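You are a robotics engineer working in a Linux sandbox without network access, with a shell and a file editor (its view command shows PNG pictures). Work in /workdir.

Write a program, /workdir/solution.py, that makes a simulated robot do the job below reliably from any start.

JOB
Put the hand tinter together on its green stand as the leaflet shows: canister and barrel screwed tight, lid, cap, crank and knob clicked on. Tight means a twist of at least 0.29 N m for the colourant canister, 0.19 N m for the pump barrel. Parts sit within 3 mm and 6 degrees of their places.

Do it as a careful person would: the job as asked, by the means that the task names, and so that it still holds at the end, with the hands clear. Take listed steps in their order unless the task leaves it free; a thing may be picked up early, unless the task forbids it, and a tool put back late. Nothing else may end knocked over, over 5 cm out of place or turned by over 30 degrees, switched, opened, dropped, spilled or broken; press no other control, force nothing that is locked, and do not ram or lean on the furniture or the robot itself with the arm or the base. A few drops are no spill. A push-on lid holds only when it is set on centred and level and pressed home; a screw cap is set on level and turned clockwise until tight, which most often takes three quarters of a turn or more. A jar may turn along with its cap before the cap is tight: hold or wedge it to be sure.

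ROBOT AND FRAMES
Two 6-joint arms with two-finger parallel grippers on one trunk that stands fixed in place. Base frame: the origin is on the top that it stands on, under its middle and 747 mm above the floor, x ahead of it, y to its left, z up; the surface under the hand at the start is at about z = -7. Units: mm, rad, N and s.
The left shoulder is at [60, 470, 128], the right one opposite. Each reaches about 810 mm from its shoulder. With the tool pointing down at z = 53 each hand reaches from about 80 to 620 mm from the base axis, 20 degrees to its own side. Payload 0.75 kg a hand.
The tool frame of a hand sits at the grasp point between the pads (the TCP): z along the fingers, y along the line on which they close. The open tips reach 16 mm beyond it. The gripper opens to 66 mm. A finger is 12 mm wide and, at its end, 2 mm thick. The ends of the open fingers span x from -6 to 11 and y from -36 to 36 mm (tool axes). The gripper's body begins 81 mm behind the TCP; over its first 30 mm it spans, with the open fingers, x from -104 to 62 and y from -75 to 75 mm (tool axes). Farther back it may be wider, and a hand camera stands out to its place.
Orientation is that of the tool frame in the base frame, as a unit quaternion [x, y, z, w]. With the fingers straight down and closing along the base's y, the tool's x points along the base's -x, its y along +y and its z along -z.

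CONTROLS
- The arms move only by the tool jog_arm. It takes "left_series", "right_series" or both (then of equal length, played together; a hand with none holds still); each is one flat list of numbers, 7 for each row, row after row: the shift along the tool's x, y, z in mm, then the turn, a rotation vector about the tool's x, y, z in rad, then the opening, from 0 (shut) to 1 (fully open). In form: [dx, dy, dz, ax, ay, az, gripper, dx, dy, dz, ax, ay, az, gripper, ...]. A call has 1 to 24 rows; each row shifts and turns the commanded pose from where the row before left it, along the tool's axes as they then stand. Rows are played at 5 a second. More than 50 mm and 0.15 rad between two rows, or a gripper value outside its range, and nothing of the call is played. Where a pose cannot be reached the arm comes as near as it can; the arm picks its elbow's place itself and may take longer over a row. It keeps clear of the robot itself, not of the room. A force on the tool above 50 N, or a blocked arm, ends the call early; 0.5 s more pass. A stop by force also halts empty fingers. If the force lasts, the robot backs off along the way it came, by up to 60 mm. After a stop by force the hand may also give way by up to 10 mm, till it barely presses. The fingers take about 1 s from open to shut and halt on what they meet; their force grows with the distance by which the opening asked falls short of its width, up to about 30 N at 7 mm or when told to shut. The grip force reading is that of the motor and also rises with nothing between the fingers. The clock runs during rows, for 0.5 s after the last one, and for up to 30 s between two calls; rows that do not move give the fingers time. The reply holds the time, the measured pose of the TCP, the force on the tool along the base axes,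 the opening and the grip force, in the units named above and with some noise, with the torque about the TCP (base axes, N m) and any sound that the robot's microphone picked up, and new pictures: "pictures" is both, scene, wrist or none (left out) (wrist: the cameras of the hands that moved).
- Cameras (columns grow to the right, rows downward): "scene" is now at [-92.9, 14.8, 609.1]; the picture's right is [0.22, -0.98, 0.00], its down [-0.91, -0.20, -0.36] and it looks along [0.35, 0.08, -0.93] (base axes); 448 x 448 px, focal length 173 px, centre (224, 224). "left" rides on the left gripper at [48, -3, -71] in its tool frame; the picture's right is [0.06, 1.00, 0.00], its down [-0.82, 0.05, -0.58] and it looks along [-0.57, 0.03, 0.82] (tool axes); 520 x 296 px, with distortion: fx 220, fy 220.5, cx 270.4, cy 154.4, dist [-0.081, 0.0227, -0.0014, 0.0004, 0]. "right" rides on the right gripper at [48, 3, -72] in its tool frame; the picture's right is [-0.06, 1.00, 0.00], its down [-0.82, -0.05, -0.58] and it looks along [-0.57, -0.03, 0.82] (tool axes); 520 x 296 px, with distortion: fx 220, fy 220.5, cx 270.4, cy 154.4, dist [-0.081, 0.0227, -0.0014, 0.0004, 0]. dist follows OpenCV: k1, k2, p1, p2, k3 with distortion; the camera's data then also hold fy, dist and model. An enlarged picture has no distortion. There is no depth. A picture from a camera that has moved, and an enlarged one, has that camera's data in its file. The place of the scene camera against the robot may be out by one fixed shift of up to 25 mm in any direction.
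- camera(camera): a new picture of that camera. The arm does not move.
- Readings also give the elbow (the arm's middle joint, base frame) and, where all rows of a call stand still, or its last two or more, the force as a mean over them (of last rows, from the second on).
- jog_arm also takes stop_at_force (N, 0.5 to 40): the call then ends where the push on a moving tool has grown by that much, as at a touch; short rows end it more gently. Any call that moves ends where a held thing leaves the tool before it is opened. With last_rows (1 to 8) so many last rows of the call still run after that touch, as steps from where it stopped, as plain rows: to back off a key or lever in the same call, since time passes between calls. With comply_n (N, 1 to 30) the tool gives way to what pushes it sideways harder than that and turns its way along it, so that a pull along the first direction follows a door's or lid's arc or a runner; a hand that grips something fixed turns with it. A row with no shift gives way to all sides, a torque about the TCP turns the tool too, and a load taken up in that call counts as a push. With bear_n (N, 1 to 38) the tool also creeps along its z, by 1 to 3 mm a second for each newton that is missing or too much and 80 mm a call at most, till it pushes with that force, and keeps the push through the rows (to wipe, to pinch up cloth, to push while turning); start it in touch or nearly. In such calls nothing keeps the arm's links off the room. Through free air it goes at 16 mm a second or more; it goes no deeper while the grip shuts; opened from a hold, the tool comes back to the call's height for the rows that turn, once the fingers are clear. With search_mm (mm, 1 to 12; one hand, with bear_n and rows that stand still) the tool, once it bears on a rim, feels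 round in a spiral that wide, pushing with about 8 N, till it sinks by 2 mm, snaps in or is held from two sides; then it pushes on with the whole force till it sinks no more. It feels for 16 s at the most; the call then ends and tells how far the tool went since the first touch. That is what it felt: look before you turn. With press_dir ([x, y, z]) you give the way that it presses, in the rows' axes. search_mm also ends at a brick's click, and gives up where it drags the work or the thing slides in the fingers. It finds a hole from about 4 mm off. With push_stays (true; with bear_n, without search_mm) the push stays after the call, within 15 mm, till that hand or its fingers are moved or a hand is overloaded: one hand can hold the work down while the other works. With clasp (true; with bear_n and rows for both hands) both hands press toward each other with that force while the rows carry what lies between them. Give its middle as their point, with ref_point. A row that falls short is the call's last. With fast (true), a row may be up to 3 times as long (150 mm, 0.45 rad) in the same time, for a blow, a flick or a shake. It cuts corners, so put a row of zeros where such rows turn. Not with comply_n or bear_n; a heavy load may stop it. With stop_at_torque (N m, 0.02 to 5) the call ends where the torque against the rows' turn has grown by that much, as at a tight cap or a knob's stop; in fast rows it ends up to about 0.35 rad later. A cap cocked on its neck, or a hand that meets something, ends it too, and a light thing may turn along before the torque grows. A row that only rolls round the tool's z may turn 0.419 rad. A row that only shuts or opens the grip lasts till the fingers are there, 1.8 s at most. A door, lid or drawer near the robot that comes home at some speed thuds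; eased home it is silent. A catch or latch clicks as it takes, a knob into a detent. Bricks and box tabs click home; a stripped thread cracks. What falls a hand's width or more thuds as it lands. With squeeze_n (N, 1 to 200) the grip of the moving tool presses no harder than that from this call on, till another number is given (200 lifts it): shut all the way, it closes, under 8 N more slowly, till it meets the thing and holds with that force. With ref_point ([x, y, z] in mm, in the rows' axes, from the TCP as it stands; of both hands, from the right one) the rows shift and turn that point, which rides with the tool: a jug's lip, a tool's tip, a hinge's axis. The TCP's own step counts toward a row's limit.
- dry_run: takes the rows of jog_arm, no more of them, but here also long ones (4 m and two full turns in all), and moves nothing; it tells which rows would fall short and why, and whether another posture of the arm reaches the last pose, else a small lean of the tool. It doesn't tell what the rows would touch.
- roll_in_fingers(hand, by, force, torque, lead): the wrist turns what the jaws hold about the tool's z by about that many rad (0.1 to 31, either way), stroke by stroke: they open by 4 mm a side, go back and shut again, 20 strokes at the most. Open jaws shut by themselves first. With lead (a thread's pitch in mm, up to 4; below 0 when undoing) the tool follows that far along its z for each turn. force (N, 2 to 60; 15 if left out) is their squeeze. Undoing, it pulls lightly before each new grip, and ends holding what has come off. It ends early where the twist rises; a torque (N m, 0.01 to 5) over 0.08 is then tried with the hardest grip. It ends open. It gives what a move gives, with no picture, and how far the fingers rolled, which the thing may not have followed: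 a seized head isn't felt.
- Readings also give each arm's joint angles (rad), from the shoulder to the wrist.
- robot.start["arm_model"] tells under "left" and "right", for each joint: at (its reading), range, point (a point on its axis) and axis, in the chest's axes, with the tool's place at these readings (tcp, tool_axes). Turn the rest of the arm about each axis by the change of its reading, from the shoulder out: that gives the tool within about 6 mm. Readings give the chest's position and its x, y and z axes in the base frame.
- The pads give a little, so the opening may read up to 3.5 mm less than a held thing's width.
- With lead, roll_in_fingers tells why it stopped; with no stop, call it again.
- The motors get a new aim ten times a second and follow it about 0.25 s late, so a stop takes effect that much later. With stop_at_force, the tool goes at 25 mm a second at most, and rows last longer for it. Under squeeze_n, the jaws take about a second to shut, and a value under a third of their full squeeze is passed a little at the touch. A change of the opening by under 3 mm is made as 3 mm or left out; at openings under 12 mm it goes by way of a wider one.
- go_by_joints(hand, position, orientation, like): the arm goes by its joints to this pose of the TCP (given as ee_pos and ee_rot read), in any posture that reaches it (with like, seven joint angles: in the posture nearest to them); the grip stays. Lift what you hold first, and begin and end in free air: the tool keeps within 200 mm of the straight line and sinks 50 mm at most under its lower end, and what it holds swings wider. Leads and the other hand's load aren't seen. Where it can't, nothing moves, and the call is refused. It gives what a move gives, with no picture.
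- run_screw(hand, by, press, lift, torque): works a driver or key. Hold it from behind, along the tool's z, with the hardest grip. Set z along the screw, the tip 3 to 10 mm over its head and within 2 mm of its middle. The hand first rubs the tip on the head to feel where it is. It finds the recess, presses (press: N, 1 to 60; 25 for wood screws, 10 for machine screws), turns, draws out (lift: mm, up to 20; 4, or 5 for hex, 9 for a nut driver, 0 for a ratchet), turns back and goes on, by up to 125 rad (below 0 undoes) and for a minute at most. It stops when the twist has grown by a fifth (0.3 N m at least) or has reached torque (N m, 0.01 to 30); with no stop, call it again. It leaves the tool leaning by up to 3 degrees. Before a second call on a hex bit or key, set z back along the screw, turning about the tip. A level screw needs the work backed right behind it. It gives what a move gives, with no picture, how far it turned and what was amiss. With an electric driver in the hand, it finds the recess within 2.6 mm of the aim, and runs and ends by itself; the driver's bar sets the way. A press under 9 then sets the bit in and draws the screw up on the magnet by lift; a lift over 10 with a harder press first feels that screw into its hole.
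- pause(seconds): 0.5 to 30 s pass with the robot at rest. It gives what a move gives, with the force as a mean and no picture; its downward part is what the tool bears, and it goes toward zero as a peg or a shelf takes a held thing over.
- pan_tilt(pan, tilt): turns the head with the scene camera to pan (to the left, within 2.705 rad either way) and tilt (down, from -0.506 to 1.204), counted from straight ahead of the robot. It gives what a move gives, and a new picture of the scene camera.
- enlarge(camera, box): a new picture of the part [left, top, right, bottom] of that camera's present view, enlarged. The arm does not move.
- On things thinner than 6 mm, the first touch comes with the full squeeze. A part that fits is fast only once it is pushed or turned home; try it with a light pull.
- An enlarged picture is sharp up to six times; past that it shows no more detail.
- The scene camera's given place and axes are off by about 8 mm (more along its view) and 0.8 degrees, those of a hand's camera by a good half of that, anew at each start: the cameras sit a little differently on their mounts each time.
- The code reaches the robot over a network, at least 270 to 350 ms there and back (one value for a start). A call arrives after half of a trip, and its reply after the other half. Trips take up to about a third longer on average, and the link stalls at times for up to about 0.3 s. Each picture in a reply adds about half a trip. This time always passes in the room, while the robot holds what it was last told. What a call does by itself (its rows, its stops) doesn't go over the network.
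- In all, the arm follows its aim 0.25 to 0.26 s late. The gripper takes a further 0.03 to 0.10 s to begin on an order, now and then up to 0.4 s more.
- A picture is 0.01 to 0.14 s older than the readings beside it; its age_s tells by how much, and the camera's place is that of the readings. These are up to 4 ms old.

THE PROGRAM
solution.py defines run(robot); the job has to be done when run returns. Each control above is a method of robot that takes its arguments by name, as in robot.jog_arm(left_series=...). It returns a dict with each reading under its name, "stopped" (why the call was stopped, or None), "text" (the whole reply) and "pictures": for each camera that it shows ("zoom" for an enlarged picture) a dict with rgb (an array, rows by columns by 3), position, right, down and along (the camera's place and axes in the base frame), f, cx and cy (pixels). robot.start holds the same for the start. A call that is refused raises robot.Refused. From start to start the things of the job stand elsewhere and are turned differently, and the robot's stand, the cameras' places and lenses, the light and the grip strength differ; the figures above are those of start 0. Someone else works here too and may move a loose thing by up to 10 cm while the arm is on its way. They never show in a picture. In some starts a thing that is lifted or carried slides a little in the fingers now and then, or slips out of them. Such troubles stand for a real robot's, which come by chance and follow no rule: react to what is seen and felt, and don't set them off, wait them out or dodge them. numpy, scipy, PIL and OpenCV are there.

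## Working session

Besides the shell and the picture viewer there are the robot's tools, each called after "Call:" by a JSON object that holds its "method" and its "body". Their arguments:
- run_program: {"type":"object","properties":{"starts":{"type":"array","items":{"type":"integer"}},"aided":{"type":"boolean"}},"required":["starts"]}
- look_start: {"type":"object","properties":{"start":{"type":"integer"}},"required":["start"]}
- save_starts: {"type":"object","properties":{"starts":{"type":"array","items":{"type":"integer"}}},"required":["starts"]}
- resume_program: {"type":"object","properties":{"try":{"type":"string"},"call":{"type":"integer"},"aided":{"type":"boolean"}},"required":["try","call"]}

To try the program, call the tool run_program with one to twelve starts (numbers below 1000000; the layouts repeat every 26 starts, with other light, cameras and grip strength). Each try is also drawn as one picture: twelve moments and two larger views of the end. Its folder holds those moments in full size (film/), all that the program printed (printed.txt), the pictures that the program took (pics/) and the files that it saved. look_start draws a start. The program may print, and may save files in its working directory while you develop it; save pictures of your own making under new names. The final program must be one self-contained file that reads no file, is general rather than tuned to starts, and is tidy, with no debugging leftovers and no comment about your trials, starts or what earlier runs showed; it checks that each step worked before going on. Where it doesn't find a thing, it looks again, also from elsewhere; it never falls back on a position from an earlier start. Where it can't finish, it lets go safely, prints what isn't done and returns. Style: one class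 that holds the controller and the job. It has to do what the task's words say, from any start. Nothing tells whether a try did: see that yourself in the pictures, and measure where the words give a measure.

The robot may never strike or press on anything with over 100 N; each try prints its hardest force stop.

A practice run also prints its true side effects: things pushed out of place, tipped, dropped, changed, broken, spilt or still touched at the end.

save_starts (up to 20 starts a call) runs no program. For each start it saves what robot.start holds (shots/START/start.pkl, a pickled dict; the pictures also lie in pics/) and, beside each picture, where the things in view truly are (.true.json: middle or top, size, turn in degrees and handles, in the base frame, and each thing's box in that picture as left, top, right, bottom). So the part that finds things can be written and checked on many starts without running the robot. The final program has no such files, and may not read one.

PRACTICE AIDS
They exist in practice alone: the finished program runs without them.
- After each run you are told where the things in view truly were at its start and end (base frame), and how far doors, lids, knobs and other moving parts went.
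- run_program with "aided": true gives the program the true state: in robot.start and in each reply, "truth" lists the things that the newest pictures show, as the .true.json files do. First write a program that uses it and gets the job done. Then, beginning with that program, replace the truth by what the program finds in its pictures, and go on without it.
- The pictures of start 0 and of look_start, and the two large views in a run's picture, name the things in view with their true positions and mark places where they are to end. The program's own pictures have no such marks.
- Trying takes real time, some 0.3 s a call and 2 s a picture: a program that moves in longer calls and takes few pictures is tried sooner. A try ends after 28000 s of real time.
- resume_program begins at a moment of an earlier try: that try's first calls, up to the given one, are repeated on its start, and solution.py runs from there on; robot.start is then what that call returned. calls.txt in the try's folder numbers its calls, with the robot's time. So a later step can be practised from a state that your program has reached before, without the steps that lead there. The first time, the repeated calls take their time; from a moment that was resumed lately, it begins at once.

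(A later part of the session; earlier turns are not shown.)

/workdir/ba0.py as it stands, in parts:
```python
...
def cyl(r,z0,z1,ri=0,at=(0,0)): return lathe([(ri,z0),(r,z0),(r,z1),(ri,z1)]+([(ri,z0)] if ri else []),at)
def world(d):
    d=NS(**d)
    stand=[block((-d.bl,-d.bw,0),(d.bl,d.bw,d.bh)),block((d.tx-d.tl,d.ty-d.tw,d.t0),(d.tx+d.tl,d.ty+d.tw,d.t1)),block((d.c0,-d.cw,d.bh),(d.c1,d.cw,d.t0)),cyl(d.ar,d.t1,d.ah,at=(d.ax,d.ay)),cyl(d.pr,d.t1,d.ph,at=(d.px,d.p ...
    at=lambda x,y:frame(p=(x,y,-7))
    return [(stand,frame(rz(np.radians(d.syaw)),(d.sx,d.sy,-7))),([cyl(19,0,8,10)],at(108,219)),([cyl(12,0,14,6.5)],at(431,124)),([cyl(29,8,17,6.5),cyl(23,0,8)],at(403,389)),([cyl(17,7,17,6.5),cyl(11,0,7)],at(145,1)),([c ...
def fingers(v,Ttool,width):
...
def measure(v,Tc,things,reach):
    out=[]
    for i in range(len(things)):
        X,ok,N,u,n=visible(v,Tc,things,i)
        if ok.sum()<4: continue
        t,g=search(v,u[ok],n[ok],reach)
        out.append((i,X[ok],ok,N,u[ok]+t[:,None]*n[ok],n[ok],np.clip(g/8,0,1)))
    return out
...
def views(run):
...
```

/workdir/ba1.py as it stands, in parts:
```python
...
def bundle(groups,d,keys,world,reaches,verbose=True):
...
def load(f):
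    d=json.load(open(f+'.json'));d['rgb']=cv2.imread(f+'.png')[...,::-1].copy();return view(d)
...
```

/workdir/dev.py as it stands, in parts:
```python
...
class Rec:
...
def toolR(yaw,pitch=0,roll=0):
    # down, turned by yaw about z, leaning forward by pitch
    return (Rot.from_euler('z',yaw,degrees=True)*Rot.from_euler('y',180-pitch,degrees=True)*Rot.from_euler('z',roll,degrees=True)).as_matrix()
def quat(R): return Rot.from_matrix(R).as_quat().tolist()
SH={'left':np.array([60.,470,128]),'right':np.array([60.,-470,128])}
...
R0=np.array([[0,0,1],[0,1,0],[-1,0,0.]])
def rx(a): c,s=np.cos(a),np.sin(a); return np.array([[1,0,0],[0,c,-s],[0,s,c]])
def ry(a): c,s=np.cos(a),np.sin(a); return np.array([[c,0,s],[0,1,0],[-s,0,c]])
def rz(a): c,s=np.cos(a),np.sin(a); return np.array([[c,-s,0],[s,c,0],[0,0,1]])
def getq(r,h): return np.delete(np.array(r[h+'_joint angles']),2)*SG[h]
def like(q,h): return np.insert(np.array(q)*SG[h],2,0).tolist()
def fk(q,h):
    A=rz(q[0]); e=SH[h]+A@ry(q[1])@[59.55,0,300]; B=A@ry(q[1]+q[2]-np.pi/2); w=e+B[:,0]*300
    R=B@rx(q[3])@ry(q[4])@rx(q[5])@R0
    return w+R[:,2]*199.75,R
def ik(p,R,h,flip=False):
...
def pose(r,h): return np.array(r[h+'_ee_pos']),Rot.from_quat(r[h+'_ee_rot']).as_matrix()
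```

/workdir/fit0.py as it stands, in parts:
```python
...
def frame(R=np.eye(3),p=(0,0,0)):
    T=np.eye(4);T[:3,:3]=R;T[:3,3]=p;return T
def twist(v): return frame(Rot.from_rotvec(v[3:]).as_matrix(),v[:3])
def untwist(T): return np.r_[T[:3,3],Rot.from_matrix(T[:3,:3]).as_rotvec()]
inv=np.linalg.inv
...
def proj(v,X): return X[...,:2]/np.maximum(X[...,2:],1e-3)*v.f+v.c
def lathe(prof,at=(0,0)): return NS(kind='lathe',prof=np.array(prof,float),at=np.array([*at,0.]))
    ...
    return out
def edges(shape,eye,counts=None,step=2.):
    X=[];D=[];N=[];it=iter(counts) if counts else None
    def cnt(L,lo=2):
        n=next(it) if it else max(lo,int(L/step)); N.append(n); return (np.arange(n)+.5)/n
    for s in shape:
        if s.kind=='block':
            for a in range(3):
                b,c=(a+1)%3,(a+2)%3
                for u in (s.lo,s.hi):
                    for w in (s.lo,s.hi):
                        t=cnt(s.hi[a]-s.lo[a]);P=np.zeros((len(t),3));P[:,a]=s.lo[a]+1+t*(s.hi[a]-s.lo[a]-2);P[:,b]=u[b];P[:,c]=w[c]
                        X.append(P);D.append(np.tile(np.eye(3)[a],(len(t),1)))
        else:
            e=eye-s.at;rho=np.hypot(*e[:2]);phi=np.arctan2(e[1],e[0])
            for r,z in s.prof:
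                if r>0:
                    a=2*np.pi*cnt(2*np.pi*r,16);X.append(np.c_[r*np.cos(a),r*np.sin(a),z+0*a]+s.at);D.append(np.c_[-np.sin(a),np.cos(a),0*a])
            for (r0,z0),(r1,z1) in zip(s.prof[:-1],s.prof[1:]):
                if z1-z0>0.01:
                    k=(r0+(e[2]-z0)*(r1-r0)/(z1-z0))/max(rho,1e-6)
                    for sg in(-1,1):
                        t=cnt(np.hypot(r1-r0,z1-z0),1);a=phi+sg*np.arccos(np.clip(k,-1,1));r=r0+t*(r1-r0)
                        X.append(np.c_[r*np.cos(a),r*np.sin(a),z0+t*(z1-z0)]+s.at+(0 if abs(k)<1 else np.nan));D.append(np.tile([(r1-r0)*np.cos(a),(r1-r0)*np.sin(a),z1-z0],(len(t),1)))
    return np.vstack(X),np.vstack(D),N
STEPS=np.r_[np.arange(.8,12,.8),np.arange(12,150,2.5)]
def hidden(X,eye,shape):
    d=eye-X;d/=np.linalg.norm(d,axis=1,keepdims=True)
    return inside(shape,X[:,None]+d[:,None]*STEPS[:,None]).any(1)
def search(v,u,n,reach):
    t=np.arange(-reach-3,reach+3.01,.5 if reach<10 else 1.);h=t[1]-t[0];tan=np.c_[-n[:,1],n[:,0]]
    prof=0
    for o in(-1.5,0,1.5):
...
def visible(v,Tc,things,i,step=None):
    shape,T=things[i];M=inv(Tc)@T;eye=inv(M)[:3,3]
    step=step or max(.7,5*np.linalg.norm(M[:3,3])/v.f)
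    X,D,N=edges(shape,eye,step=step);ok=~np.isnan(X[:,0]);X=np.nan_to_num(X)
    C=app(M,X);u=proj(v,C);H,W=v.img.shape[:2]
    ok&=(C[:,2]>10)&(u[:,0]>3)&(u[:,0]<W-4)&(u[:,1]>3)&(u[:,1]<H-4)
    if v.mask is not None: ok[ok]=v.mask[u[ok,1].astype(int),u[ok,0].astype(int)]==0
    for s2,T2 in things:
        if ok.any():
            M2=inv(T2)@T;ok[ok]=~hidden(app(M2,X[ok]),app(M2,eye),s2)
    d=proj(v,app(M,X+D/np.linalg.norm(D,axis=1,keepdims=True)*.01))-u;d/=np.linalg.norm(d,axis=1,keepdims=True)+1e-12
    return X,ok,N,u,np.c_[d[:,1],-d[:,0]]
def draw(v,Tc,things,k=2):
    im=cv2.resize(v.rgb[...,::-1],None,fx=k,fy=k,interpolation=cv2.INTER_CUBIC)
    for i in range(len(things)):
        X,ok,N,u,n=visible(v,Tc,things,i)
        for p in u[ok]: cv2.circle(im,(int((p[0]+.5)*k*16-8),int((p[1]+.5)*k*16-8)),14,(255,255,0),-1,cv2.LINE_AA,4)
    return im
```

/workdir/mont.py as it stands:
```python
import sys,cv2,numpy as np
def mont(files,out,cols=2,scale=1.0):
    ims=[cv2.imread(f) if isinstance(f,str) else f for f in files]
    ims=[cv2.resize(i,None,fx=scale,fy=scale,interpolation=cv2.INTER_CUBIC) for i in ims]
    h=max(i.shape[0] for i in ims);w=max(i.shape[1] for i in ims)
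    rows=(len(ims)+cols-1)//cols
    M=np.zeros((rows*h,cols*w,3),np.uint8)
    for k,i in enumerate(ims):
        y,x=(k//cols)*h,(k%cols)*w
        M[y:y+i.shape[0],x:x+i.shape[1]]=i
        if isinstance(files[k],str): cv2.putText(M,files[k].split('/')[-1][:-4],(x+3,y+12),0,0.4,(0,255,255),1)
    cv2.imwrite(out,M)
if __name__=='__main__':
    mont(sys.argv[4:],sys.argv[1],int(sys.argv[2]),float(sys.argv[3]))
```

View /tmp/a.png

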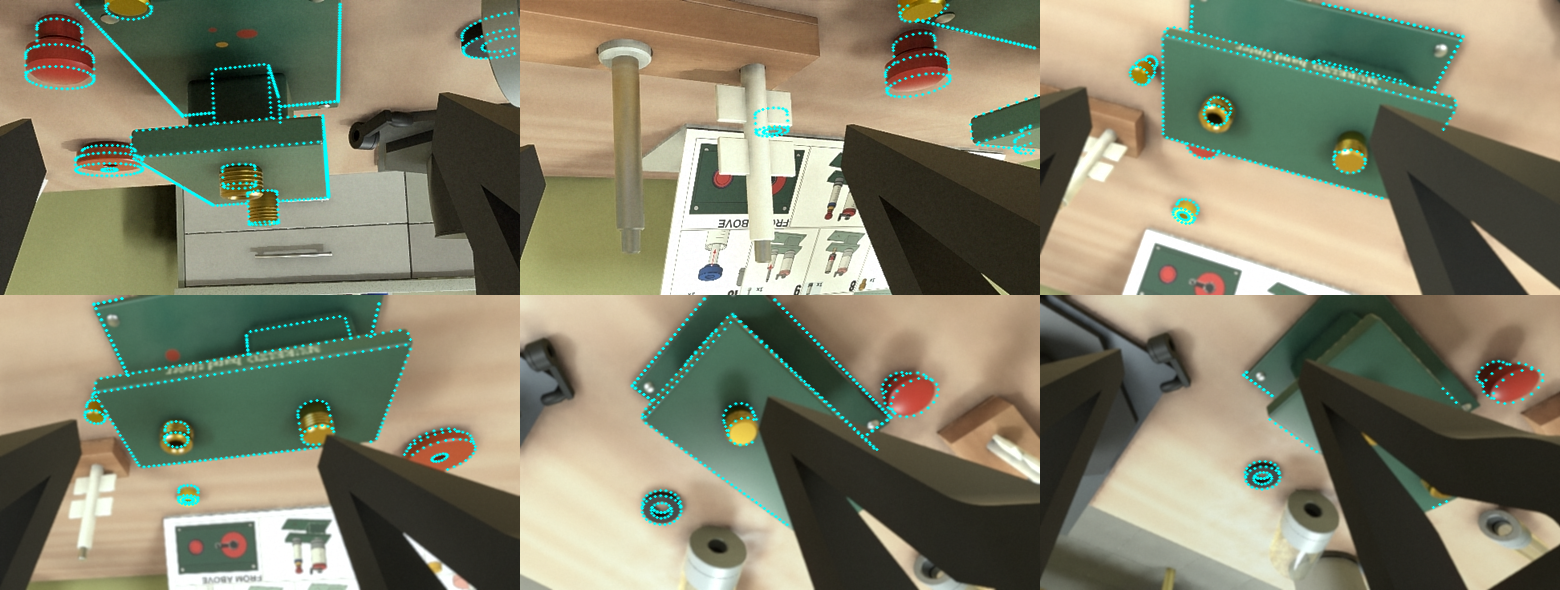

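```bash
cd /workdir; python3 - <<'E'
s=open('fit0.py').read()
a=s.index('def edges(');b=s.index('STEPS=')
s=s[:a]+'''def edges(shape,eye,counts=None,step=2.):
    X=[];D=[];N=[];A=[];B=[];it=iter(counts) if counts else None
    def cnt(L,lo=2):
        n=next(it) if it else max(lo,int(L/step)); N.append(n); return (np.arange(n)+.5)/n
    def add(x,d,a,b):
        X.append(x)
        for L,k in((D,d),(A,a),(B,b)): L.append(np.broadcast_to(k,x.shape))
    I=np.eye(3)
    for s in shape:
        if s.kind=='block':
            for a in range(3):
                b,c=(a+1)%3,(a+2)%3
                for su,u in ((-1,s.lo),(1,s.hi)):
                    for sw,w in ((-1,s.lo),(1,s.hi)):
                        t=cnt(s.hi[a]-s.lo[a]);P=np.zeros((len(t),3));P[:,a]=s.lo[a]+1+t*(s.hi[a]-s.lo[a]-2);P[:,b]=u[b];P[:,c]=w[c]
                        add(P,I[a],su*I[b],sw*I[c])
        else:
            e=eye-s.at;rho=np.hypot(*e[:2]);phi=np.arctan2(e[1],e[0]);seg=np.diff(s.prof,axis=0);seg/=np.linalg.norm(seg,axis=1,keepdims=True)
            for i,(r,z) in enumerate(s.prof[:-1]):
                if r>0:
                    a=2*np.pi*cnt(2*np.pi*r,16);o=np.c_[np.cos(a),np.sin(a),0*a]
                    add(o*r+I[2]*z+s.at,np.cross(I[2],o),*[o*k[1]-I[2]*k[0] for k in(seg[i-1],seg[i])])
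            for (r0,z0),(r1,z1) in zip(s.prof[:-1],s.prof[1:]):
                if z1-z0>0.01:
                    k=(r0+(e[2]-z0)*(r1-r0)/(z1-z0))/max(rho,1e-6)
                    for sg in(-1,1):
                        t=cnt(np.hypot(r1-r0,z1-z0),1)[:,None];a=phi+sg*np.arccos(np.clip(k,-1,1));o=np.array([np.cos(a),np.sin(a),0])
                        P=o*(r0+t*(r1-r0))+I[2]*(z0+t*(z1-z0))+s.at
                        add(P,o*(r1-r0)+I[2]*(z1-z0),(o+(eye-P))*(abs(k)<1),(o-(eye-P))*(abs(k)<1))
    return np.vstack(X),np.vstack(D),N,np.vstack(A),np.vstack(B)
'''+s[b:]
s=s.replace("X,D,N=edges(shape,eye,step=step);ok=~np.isnan(X[:,0]);X=np.nan_to_num(X)","X,D,N,A,B=edges(shape,eye,step=step);ok=(((eye-X)*A).sum(1)>0)!=(((eye-X)*B).sum(1)>0)")
open('fit0.py','w').write(s)
s=open('ba0.py').read()
s=s.replace("[cyl(15,14,24),cyl(10,0,14)]","[lathe([(0,0),(10,0),(10,14),(15,14),(15,23),(10,25.3),(0,26)])]").replace("[cyl(8,12,23),cyl(5,0,12)]","[lathe([(0,0),(5,0),(5,12),(8,12),(8,22.5),(6.5,24),(0,24)])]")
s=s.replace("cyl(d.ar,d.t1,d.ah,at=(d.ax,d.ay)),cyl(d.pr,d.t1,d.ph,at=(d.px,d.py))","lathe([(0,d.t1),(d.ar,d.t1),(d.ar,d.ah-1.5),(d.ar-1.5,d.ah),(0,d.ah)],at=(d.ax,d.ty)),lathe([(0,d.t1),(d.pr,d.t1),(d.pr,d.ph-1.5),(d.pr-1.5,d.ph),(0,d.ph)],at=(d.px,d.ty))").replace("(d.c0,-d.cw,d.bh),(d.c1,d.cw,d.t0)","(d.c0,d.ty-d.cw,d.bh),(d.c1,d.ty+d.cw,d.t0)")
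open('ba0.py','w').write(s)
E
cat > ba2.py <<'E'
from ba1 import *
groups,d=pickle.load(open('/tmp/ba1.pkl','rb'))
d.update(bh=4,cw=25,ty=-5,ph=79,pr=9,t0=56,t1=68,ah=88)
del groups[-5]
keys=[k for k in d if k not in('ay','py')]
d=bundle(groups,d,keys,world,(4,3,3,2,2))
th=world(d);ims=[]
for g in groups[-6:]: ims.append(draw(g.views[min(1,len(g.views)-1)],g.Tc,th,1)[:296])
mont(ims,'/tmp/a.png',3)
pickle.dump((groups,d),open('/tmp/ba2.pkl','wb'))
E
time python3 ba2.py
cat > err0.py <<'E'
from ba1 import *
from dev import *
groups,d=pickle.load(open('/tmp/ba2.pkl','rb'))
G=[g for g in groups if getattr(g.views[0],'cam','')=='left']
Q=np.array([getq(g.views[0].r,'left') for g in G])
def chain(q,x):
    T=frame(p=SH['left']);offs=[np.eye(4),np.eye(4),frame(ry(-np.pi/2),(59.55,0,300)),frame(p=(200,0,0)),frame(p=(100,0,0)),frame(p=(100,0,0))]
    for i,f in enumerate((rz,ry,ry,rx,ry,rx)): T=T@offs[i]@frame(f(q[i]+x[i]))
    return T@frame(R0,(99.75,0,0))
def grav(q):
    a=q[1]+q[2]-np.pi/2;p,R=fk(q,'left');A=rz(q[0]);B=A@ry(a);z=R[:,2];g=np.array([0,0,-1.]);m=np.cross(z,g)
    t=m@A[:,1]
    return np.array([np.sin(q[1]+.196),np.cos(a),t,m@B[:,0],m@(B@rx(q[3]))[:,1]])
def model(x,q,mode):
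    dq=x[:6].copy()
    if mode>0: dq[1:5]+=x[12:16]*np.array([*grav(q)[:2],*grav(q)[3:]])
    T=chain(q,dq)@twist(x[6:12])
    if mode>1: T=twist(x[16:22])@T
    return T
for mode in(0,1,2):
    def f(x):
        r=[]
        for g,q in zip(G,Q):
            v=g.views[0];p,R=pose(v.r,'left');Tt=frame(R,p);Tn=chain(q,np.zeros(6))
            E=untwist(inv(model(x,q,mode)@inv(Tn)@v.T@frame(p=(0,0,200)))@g.Tc@frame(p=(0,0,200)));r.append(np.r_[E[:3],np.degrees(E[3:])*2])
        return np.r_[np.ravel(r),x*np.r_[[5]*6,.1,.1,.1,50,50,50,[5]*4,.1,.1,.1,5,5,5]]
    r=least_squares(f,np.zeros(22),loss='soft_l1',x_scale=np.r_[[.01]*6,1,1,1,[.01]*7,1,1,1,.01,.01,.01]);R_=r.fun[:-22].reshape(-1,6)/[1,1,1,2,2,2]
    print(mode,np.degrees(r.x[:6]),r.x[6:9],np.degrees(r.x[9:16]),r.x[16:19],np.degrees(r.x[19:]),'rms',R_.std(0),np.median(abs(R_),0))
print(np.c_[R_,Q])
E
python3 err0.py
```

```text
4 0.4599947227349239
3 0.4033415048277462
3 0.38586859896396986
2 0.34030341999067903
2 0.330395778365392
{'bl': 89.6, 'bw': 54.43, 'bh': 5.62, 'tl': 84.68, 'tw': 39.62, 't0': 58.13, 't1': 69.11, 'tx': 0.02, 'ty': -4.88, 'c0': -70.64, 'c1': -4.5, 'cw': 21.25, 'ax': -40.11, 'ar': 8.7, 'ah': 90.52, 'px': 45.26, 'pr': 7.98, 'ph': 79.88, 'sx': 244.76, 'sy': 219.65, 'syaw': -93.66}
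0 [ 0.13  1.18 -0.62  1.69  1.25 -1.1 ] [-2.17 -0.62 -3.96] [-0.09  0.19 -0.01  0.    0.    0.    0.  ] [0. 0. 0.] [0. 0. 0.] rms [2.1  1.94 2.3  0.81 0.53 0.34] [0.85 0.74 0.89 0.24 0.25 0.12]
1 [ 0.17  1.22 -2.58  1.67  0.98 -1.08] [-2.   -0.61 -5.41] [-0.11  0.14 -0.01 -0.78  2.23 -1.07 -0.98] [0. 0. 0.] [0. 0. 0.] rms [1.99 1.86 2.1  0.79 0.57 0.39] [0.92 0.52 0.93 0.25 0.25 0.16]
2 [-0.13 -0.5  -1.82  1.85  0.83 -1.44] [-1.19 -0.92 -0.28] [-0.14 -0.   -0.01 -0.34  2.24  0.13 -0.17] [-0.03 -0.26  0.59] [ 0.83  0.89 -0.08] rms [1.64 1.77 2.1  0.85 0.48 0.3 ] [0.71 0.61 1.05 0.22 0.2  0.08]
[[ 0.19 -0.17  0.02  0.08  0.4  -0.07 -0.73 -0.19  1.84 -0.    1.51  2.08]
 [ 0.67 -0.69 -0.68 -0.45 -0.03  0.02 -1.2  -0.14  1.57  0.    1.74 -1.94]
 [ 2.76 -0.1   2.14  0.14 -1.2  -0.46 -1.15 -0.01  1.59 -0.    1.57 -2.57]
 [ 2.85  2.21  6.34  1.78 -0.47 -0.03 -1.16 -0.18  1.51  0.    1.85 -1.01]
 [-0.1  -0.1   0.46 -0.01  0.08  0.06 -0.67 -0.15  1.68 -0.01  1.57  2.14]
 [-0.9   2.39  4.61  1.67  0.42  0.34 -1.18 -0.15  1.54 -0.    1.78 -1.05]
 [ 1.09 -1.15 -1.13 -0.47 -0.4  -0.2  -1.07  0.03  1.43 -0.    1.7  -2.07]
 [-0.26 -0.34 -0.49 -0.31 -0.25 -0.02 -0.69  0.09  1.2   0.02  1.89  2.2 ]
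 [ 2.12 -1.46 -0.58 -0.52 -0.42 -0.19 -1.13  0.12  1.24 -0.    1.79 -2.21]
 [-0.68 -0.08 -0.94 -0.12  0.19  0.14 -1.05 -0.38  1.97  0.    1.56 -0.21]
 [-3.66  5.09  4.98  2.8   1.15  0.59 -1.02 -0.43  1.99 -0.    1.6  -0.1 ]
 [-0.95 -0.25  0.07 -0.11  0.2   0.19 -0.86 -0.27  1.85  0.    1.57  1.1 ]
 [-5.17 -5.75 -2.57 -1.91  1.12  0.83 -1.38 -0.    1.33  0.12  1.81 -2.58]
 [-0.3  -0.19 -1.24 -0.22  0.05 -0.08 -0.8   0.13  1.27  0.    1.76  2.53]
 [-0.6  -1.13 -1.04 -0.23 -0.15  0.06 -0.76 -0.28  1.65 -0.    1.78  0.8 ]
 [-0.96  0.02 -0.84 -0.11  0.29 -0.02 -1.15 -0.22  1.91 -0.    1.46 -1.67]
 [-0.38 -0.33 -0.28 -0.21 -0.1   0.01 -0.74 -0.13  1.54  0.    1.75  1.93]
 [-1.16 -0.79 -1.4  -0.2   0.1   0.06 -0.73 -0.34  1.74 -0.    1.76  0.47]
 [ 0.66  0.27  0.56 -0.05 -0.   -0.26 -1.33  0.18  1.19  0.19  1.82 -2.56]
 [ 0.16  0.11  0.31  0.36  0.09  0.08 -0.66 -0.2   1.84 -0.17  1.46  2.67]
 [ 0.13  0.01 -1.35 -0.39 -0.18 -0.25 -1.03 -0.27  1.87 -0.    1.56 -1.45]
 [ 0.88 -0.94  1.62  0.13 -0.74 -0.27 -1.   -0.04  1.7  -0.    1.51 -2.9 ]
 [ 1.31  2.8   2.18  1.51 -0.33 -0.15 -1.09 -0.45  1.71 -0.    1.9  -0.09]
 [-1.46  1.48  0.47  0.4   0.35  0.14 -0.75 -0.24  1.85 -0.    1.54  0.44]
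 [-0.48 -0.04 -0.47 -0.08  0.03 -0.12 -1.09 -0.38  2.07 -0.01  1.31 -1.53]
 [-1.8  -0.16 -1.42 -0.18  0.21  0.23 -0.73 -0.27  1.71  0.    1.73  0.88]
 [-0.81 -0.14 -0.51 -0.13  0.13  0.07 -0.79 -0.23  1.75 -0.    1.63  1.26]
 [ 0.48  0.09 -1.11 -0.36 -0.12 -0.   -1.2  -0.22  1.7  -0.    1.69 -1.87]
 [-0.48  1.42  1.52  0.46 -0.03  0.06 -1.02  0.14  1.25 -0.09  1.79 -2.9 ]
 [ 3.34  1.01  2.82  1.18 -1.02 -0.63 -1.11 -0.38  1.89 -0.    1.65 -0.11]
 [ 1.    0.58 -0.47  0.39 -0.41 -0.12 -0.7  -0.46  1.77  0.    1.87  0.36]
 [-0.55  0.02  0.72 -0.09  0.37  0.02 -0.82 -0.08  1.74  0.08  1.64  0.97]
 [-4.39  3.99  5.25  1.56  1.03  0.91 -1.31 -0.08  1.48  0.    1.78 -2.24]
 [-0.42  0.63 -0.41 -0.03 -0.12  0.08 -0.62 -0.26  1.74 -0.    1.67  1.02]
 [ 1.21  0.03 -1.07  0.1  -0.51 -0.07 -0.77 -0.46  1.91  0.    1.7   0.84]
 [-0.18  0.9  -0.13  0.13  0.16  0.09 -0.77 -0.4   2.09  0.    1.46  0.15]
 [ 2.53 -2.85  4.39  0.05 -1.05 -0.83 -1.34 -0.25  1.93  0.45  1.58  0.1 ]
 [-0.38  0.14 -0.16  0.06  0.17  0.02 -0.73 -0.24  1.8   0.01  1.6   1.46]
 [-0.01  0.02 -0.42 -0.07 -0.02 -0.06 -0.75  0.    1.46  0.01  1.7   1.72]
 [ 0.28  4.13  4.2   2.04  0.01 -0.05 -0.98 -0.5   1.75 -0.    1.91 -0.21]
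 [ 0.74 -0.66 -1.16 -0.72 -0.12 -0.08 -1.39 -0.52  2.14  0.12  1.22 -1.41]
 [ 0.75 -0.33 -1.47 -1.36  0.15 -0.04 -1.6  -0.4   2.23  0.44  1.21 -1.4 ]
 [ 0.07 -0.95  2.71  0.1   0.43  0.12 -0.61 -0.37  2.06 -0.    1.47  2.  ]
 [ 0.58 -2.27  0.72 -0.55  0.16  0.19 -0.58 -0.46  2.35 -0.    1.26  2.04]]
real	1m5.983s
user	1m0.743s
sys	0m0.551s
```

View /tmp/a.png

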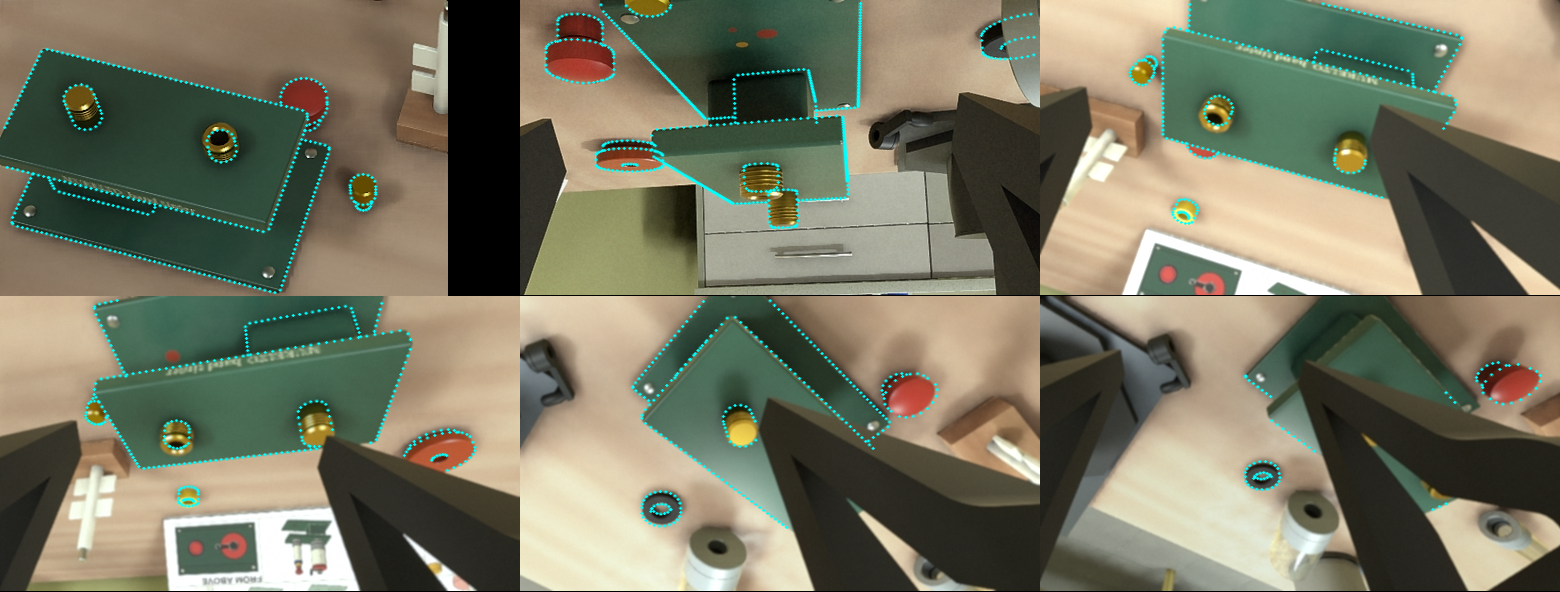

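```bash
cd /workdir; cat > err1.py <<'E'
from ba1 import *
from dev import *
groups,d=pickle.load(open('/tmp/ba2.pkl','rb'))
d.update(bl=89.7,bw=54.7,bh=5.7,tl=84.7,tw=39.7,t0=58.3,t1=69.7,tx=0,ty=-5,c0=-70,c1=-5,cw=25,ax=-40,px=45,ar=9,pr=9,ah=91,ph=81)
th=world(d)
G=[g for g in groups if getattr(g.views[0],'cam','')=='left'][:40]
Q=np.array([getq(g.views[0].r,'left') for g in G])
def chain(q,x):
    T=frame(p=SH['left']);offs=[np.eye(4),np.eye(4),frame(ry(-np.pi/2),(59.55,0,300)),frame(p=(200,0,0)),frame(p=(100,0,0)),frame(p=(100,0,0))]
    for i,f in enumerate((rz,ry,ry,rx,ry,rx)): T=T@offs[i]@frame(f(q[i]+x[i]))
    return T@frame(R0,(99.75,0,0))
def grav(q):
    a=q[1]+q[2]-np.pi/2;p,R=fk(q,'left');A=rz(q[0]);B=A@ry(a);z=R[:,2];g=np.array([0,0,-1.]);m=np.cross(z,g)
    return np.array([np.sin(q[1]+.196),np.cos(a),m@B[:,0],m@(B@rx(q[3]))[:,1]])
def cam(x,q,v,e=0):
    dq=x[:6]+e;dq[1:5]+=x[12:16]*grav(q)
    return twist(x[16:22])@chain(q,dq)@twist(x[6:12])@inv(chain(q,np.zeros(6)))@v.T
def ms_(v,Tc,reach):
    ms=measure(v,Tc,th,reach);return (np.vstack([app(th[m[0]][1],m[1]) for m in ms]),*[np.concatenate([m[k] for m in ms]) for k in(4,5,6)])
def res(v,Tc,m): return m[3]*((proj(v,app(inv(Tc),m[0]))-m[1])*m[2]).sum(1)
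x=np.zeros(22);x[:6]=np.radians([0.13,1.18,-0.62,1.69,1.25,-1.1]);x[6:9]=[-2,-.6,-4]
sc=np.r_[[.01]*6,1,1,1,[.01]*7,1,1,1,.01,.01,.01]
for reach in(6,4,3):
    M=[ms_(g.views[0],cam(x,q,g.views[0]),reach) for g,q in zip(G,Q)]
    f=lambda x:np.r_[np.concatenate([res(g.views[0],cam(x,q,g.views[0]),m) for g,q,m in zip(G,Q,M)]),x*np.r_[[5]*6,.1,.1,.1,50,50,50,[5]*4,1,1,1,500,500,500]]
    r=least_squares(f,x,loss='cauchy',f_scale=reach/5,x_scale=sc);x=r.x
    print(np.degrees(r.x[:6]),r.x[6:9],np.degrees(r.x[9:16]),r.x[16:19],np.degrees(r.x[19:]),np.median(abs(r.fun)))
prev=None
for g,q,m in zip(G,Q,M):
    v=g.views[0];r=least_squares(lambda e:np.r_[res(v,cam(x,q,v,e),m),e/np.radians(.5)],np.zeros(6),loss='cauchy',f_scale=.6,x_scale=.01)
    print('%.2f %.2f'%(np.median(abs(res(v,cam(x,q,v),m))),np.median(abs(r.fun))),np.degrees(r.x),q,np.sign(q-prev).astype(int) if prev is not None else '');prev=q
E
python3 err1.py
```

```text
[-0.43  0.1   0.04  1.74  1.41 -1.7 ] [-1.2  -1.02 -0.56] [-0.02  0.1  -0.02 -0.03 -0.15  0.01 -0.13] [ 3.11 -0.42 -0.14] [ 0.42  0.13 -0.06] 0.5063615803024974
[-0.48  0.07 -0.04  1.74  1.44 -1.71] [-1.06 -1.07 -0.04] [-0.03  0.08 -0.02 -0.09 -0.11  0.03 -0.07] [ 3.39 -0.39  0.14] [ 0.47  0.17 -0.03] 0.461776233094867
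[-0.49 -0.   -0.11  1.73  1.46 -1.72] [-0.97 -1.1   0.3 ] [-0.04  0.07 -0.02 -0.11 -0.03  0.08 -0.01] [ 3.52 -0.36  0.1 ] [ 0.54  0.21 -0.01] 0.4349049862811809
0.46 0.44 [-0.05 -0.07  0.1   0.01 -0.09 -0.25] [-0.73 -0.19  1.84 -0.    1.51  2.08] 
0.48 0.38 [ 0.03  0.13 -0.1  -0.01  0.12  0.08] [-1.2  -0.14  1.57  0.    1.74 -1.94] [-1  1 -1  1  1 -1]
0.47 0.45 [-0.04 -0.13  0.21  0.05 -0.18 -0.07] [-1.15 -0.01  1.59 -0.    1.57 -2.57] [ 1  1  1 -1 -1 -1]
0.52 0.47 [-0.02  0.08 -0.24 -0.    0.24  0.09] [-1.16 -0.18  1.51  0.    1.85 -1.01] [-1 -1 -1  1  1  1]
0.39 0.37 [ 0.01  0.07  0.08 -0.03 -0.08  0.04] [-0.67 -0.15  1.68 -0.01  1.57  2.14] [ 1  1  1 -1 -1  1]
0.44 0.41 [ 0.05  0.11 -0.2  -0.05  0.18  0.05] [-1.18 -0.15  1.54 -0.    1.78 -1.05] [-1 -1 -1  1  1 -1]
0.44 0.36 [-0.26  0.11 -0.05  0.21 -0.   -0.19] [-1.07  0.03  1.43 -0.    1.7  -2.07] [ 1  1 -1 -1 -1 -1]
0.41 0.37 [ 0.17  0.06 -0.1  -0.11  0.08  0.11] [-0.69  0.09  1.2   0.02  1.89  2.2 ] [ 1  1 -1  1  1  1]
0.40 0.36 [-0.26  0.09 -0.08  0.18  0.03 -0.19] [-1.13  0.12  1.24 -0.    1.79 -2.21] [-1  1  1 -1 -1 -1]
0.50 0.47 [ 0.07  0.03 -0.07 -0.05  0.05  0.08] [-1.05 -0.38  1.97  0.    1.56 -0.21] [ 1 -1  1  1 -1  1]
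0.46 0.41 [ 0.02 -0.01 -0.07 -0.    0.09  0.07] [-1.02 -0.43  1.99 -0.    1.6  -0.1 ] [ 1 -1  1 -1  1  1]
0.44 0.35 [-0.02 -0.12  0.15 -0.03 -0.11  0.01] [-0.86 -0.27  1.85  0.    1.57  1.1 ] [ 1  1 -1  1 -1  1]
0.44 0.40 [ 0.14  0.24 -0.45 -0.09  0.27  0.06] [-1.38 -0.    1.33  0.12  1.81 -2.58] [-1  1 -1  1  1 -1]
0.47 0.40 [ 0.31 -0.   -0.11 -0.23  0.04  0.18] [-0.8   0.13  1.27  0.    1.76  2.53] [ 1  1 -1 -1 -1  1]
0.35 0.31 [ 0.08 -0.1   0.02 -0.01 -0.    0.17] [-0.76 -0.28  1.65 -0.    1.78  0.8 ] [ 1 -1  1 -1  1 -1]
0.48 0.44 [ 0.14  0.02 -0.09 -0.14  0.09  0.11] [-1.15 -0.22  1.91 -0.    1.46 -1.67] [-1  1  1 -1 -1 -1]
0.46 0.39 [ 0.17  0.08 -0.02 -0.15 -0.01  0.15] [-0.74 -0.13  1.54  0.    1.75  1.93] [ 1  1 -1  1  1  1]
0.43 0.41 [ 0.   -0.09  0.08  0.01 -0.04 -0.01] [-0.73 -0.34  1.74 -0.    1.76  0.47] [ 1 -1  1 -1  1 -1]
0.40 0.36 [ 0.01 -0.03 -0.06 -0.01  0.02 -0.05] [-1.33  0.18  1.19  0.19  1.82 -2.56] [-1  1 -1  1  1 -1]
0.49 0.47 [-0.   -0.15  0.12  0.04 -0.09 -0.09] [-0.66 -0.2   1.84 -0.17  1.46  2.67] [ 1 -1  1 -1 -1  1]
0.48 0.41 [ 0.04 -0.09  0.    0.    0.04  0.02] [-1.03 -0.27  1.87 -0.    1.56 -1.45] [-1 -1  1  1  1 -1]
0.43 0.35 [-0.49  0.03  0.23  0.35 -0.2  -0.27] [-1.   -0.04  1.7  -0.    1.51 -2.9 ] [ 1  1 -1  0 -1 -1]
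0.45 0.42 [ 0.06  0.02 -0.15 -0.07  0.13  0.03] [-1.09 -0.45  1.71 -0.    1.9  -0.09] [-1 -1  1  0  1  1]
0.35 0.35 [-0.26  0.02  0.05  0.15 -0.06 -0.31] [-0.75 -0.24  1.85 -0.    1.54  0.44] [ 1  1  1  1 -1  1]
0.37 0.38 [ 0.17 -0.08  0.01 -0.18  0.03  0.13] [-1.09 -0.38  2.07 -0.01  1.31 -1.53] [-1 -1  1 -1 -1 -1]
0.39 0.32 [-0.09 -0.23  0.02  0.07  0.07 -0.03] [-0.73 -0.27  1.71  0.    1.73  0.88] [ 1  1 -1  1  1  1]
0.36 0.35 [ 0.03 -0.1   0.09 -0.04 -0.05  0.  ] [-0.79 -0.23  1.75 -0.    1.63  1.26] [-1  1  1 -1 -1  1]
0.45 0.41 [ 0.02  0.01 -0.14 -0.01  0.18  0.13] [-1.2  -0.22  1.7  -0.    1.69 -1.87] [-1  1 -1  0  1 -1]
0.33 0.31 [-0.05  0.06 -0.08  0.05  0.03 -0.02] [-1.02  0.14  1.25 -0.09  1.79 -2.9 ] [ 1  1 -1 -1  1 -1]
0.44 0.43 [ 0.06  0.04 -0.09 -0.03  0.08  0.08] [-1.11 -0.38  1.89 -0.    1.65 -0.11] [-1 -1  1  1 -1  1]
0.47 0.46 [ 0.04  0.06 -0.01 -0.03 -0.    0.01] [-0.7  -0.46  1.77  0.    1.87  0.36] [ 1 -1 -1  1  1  1]
0.39 0.32 [-0.1  -0.12  0.27 -0.01 -0.23 -0.16] [-0.82 -0.08  1.74  0.08  1.64  0.97] [-1  1 -1  1 -1  1]
0.44 0.39 [ 0.1   0.19 -0.35 -0.1   0.23  0.06] [-1.31 -0.08  1.48  0.    1.78 -2.24] [-1  1 -1 -1  1 -1]
0.36 0.35 [-0.05  0.06 -0.08  0.02  0.05  0.04] [-0.62 -0.26  1.74 -0.    1.67  1.02] [ 1 -1  1 -1 -1  1]
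0.47 0.45 [ 0.12  0.06 -0.11 -0.03  0.1   0.17] [-0.77 -0.46  1.91  0.    1.7   0.84] [-1 -1  1  1  1 -1]
0.51 0.45 [-0.03  0.19 -0.1   0.07  0.04 -0.03] [-0.77 -0.4   2.09  0.    1.46  0.15] [-1  1  1  0 -1 -1]
0.45 0.44 [ 0.27 -0.07  0.07 -0.13 -0.19  0.22] [-1.34 -0.25  1.93  0.45  1.58  0.1 ] [-1  1 -1  1  1 -1]
0.42 0.37 [-0.05 -0.08  0.07  0.04 -0.03 -0.11] [-0.73 -0.24  1.8   0.01  1.6   1.46] [ 1  1 -1 -1  1  1]
0.48 0.40 [ 0.15  0.01 -0.01 -0.09 -0.01  0.04] [-0.75  0.    1.46  0.01  1.7   1.72] [-1  1 -1  0  1  1]
0.44 0.43 [ 0.1   0.07 -0.2  -0.05  0.16  0.02] [-0.98 -0.5   1.75 -0.    1.91 -0.21] [-1 -1  1 -1  1 -1]
```

```bash
cd /workdir
cat > solution.py <<'E'
import sys; sys.path.insert(0,'/workdir')
from dev import *
def run(robot):
    r=Rec(robot); rng=np.random.default_rng(1); out=[]
    try:
        for h,p0,R0_ in (('left',[250,230,250],toolR(-50)),('left',[330,30,200],toolR(-60,10,40)),('right',[200,-200,200],toolR(60,0,0))):
            q=ik(p0,R0_,h)
            x=r.go_by_joints(hand=h,position=p0,orientation=quat(R0_),like=like(q,h)); out.append((h,'go',q,x))
            x=r.pause(seconds=1); out.append((h,'pause',q,x))
            p,R=fk(q,h)
            def to(qs,tag):
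                nonlocal p,R
                rows=[]
                for qq in qs:
                    p2,R2=fk(qq,h); rows+=[*(R.T@(p2-p)),*Rot.from_matrix(R.T@R2).as_rotvec(),1]; p,R=p2,R2
                x=r.jog_arm(**{h+'_series':[float(a) for a in rows]}); out.append((h,tag,qs[-1],x))
            for a in (0.004,0.008,0.012,0.016,0.024,0.04,0.032,0.024,0.016,0.008,0,-0.008,-0.016,-0.04,-0.02,0,0.02): to([q+a],'step')
            x=r.pause(seconds=3); out.append((h,'pause',q+.02,x))
            for i in range(4):
                d=rng.normal(size=6)*.03
                to([q+d]+[q+d+a for a in (.02,.02,-.014,-.014,.009,.009,-.005,-.005,.002,0)],'dither')
            for i in range(4):
                q2=q+rng.normal(size=6)*.03;p2,R2=fk(q2,h)
                x=r.go_by_joints(hand=h,position=p2.tolist(),orientation=quat(R2),like=like(q2,h)); out.append((h,'go',q2,x)); p,R=p2,R2
                to([q2],'zero')
            if h=='left' and p0[0]>300: r.go_by_joints(hand=h,position=[300,400,250],orientation=quat(toolR(0)))
    finally:
        pickle.dump(out,open('out.pkl','wb'))
E
```

```text
(no output)
```

Call:
{"method": "run_program", "body": {"starts": [0], "aided": true}}

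```text
start 0: the program ran to its end; ended at 137 s after 97 calls; force stops 0; side effects: none; picture: runs/007_start0/film.png
truly, at the start (base frame, mm): canister seal middle [108.0, 219.0, -3.0], turned 175.0 degrees; stirring paddle middle [330.0, 59.0, 53.0], turned -94.0 degrees; pump valve middle [259.0, 96.0, 5.0], turned 145.0 degrees; pump plunger middle [326.0, -6.0, 50.0], turned -94.0 degrees; dose collar middle [431.0, 124.0, 0.0], turned -102.0 degrees; colourant canister middle [74.0, 133.0, 21.0], turned 30.0 degrees; canister lid middle [403.0, 389.0, 1.0], turned -79.0 degrees; stirring crank middle [167.0, 374.0, 1.0], turned -126.0 degrees; pump barrel middle [218.0, -85.0, 10.0], turned -91.0 degrees; barrel cap middle [145.0, 1.0, 1.0], turned 88.0 degrees; plunger knob middle [315.0, 148.0, 6.0], turned 84.0 degrees; leaflet middle [544.0, -561.0, 125.0], turned -94.0 degrees; teal t-shirt middle [323.0, -337.0, 24.0], its own corners (two of the hem, then the upper outer ends) [[244.0, -337.0, -6.0], [316.0, -333.0, -6.0], [366.0, -439.0, -6.0], [273.0, -257.0, -6.0]], the middle of its top edge [405.0, -365.0, -3.0], 20% lying open; leaflet middle [600.0, 272.0, 125.0], turned -95.0 degrees
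truly, at the end (base frame, mm): canister seal middle [108.0, 219.0, -3.0], turned 175.0 degrees; stirring paddle middle [330.0, 59.0, 53.0], turned -94.0 degrees; pump valve middle [259.0, 96.0, 5.0], turned 145.0 degrees; pump plunger middle [326.0, -6.0, 50.0], turned -94.0 degrees; dose collar middle [431.0, 124.0, 0.0], turned -102.0 degrees; colourant canister middle [74.0, 133.0, 21.0], turned 30.0 degrees; canister lid middle [403.0, 389.0, 1.0], turned -79.0 degrees; stirring crank middle [167.0, 374.0, 1.0], turned -126.0 degrees; pump barrel middle [218.0, -85.0, 10.0], turned -91.0 degrees; barrel cap middle [145.0, 1.0, 1.0], turned 88.0 degrees; plunger knob middle [315.0, 148.0, 6.0], turned 84.0 degrees; teal t-shirt middle [323.0, -337.0, 24.0], its own corners (two of the hem, then the upper outer ends) [[244.0, -337.0, -6.0], [316.0, -333.0, -6.0], [366.0, -439.0, -6.0], [273.0, -257.0, -6.0]], the middle of its top edge [405.0, -365.0, -3.0], 20% lying open; leaflet middle [600.0, 272.0, 125.0], turned -95.0 degrees
```

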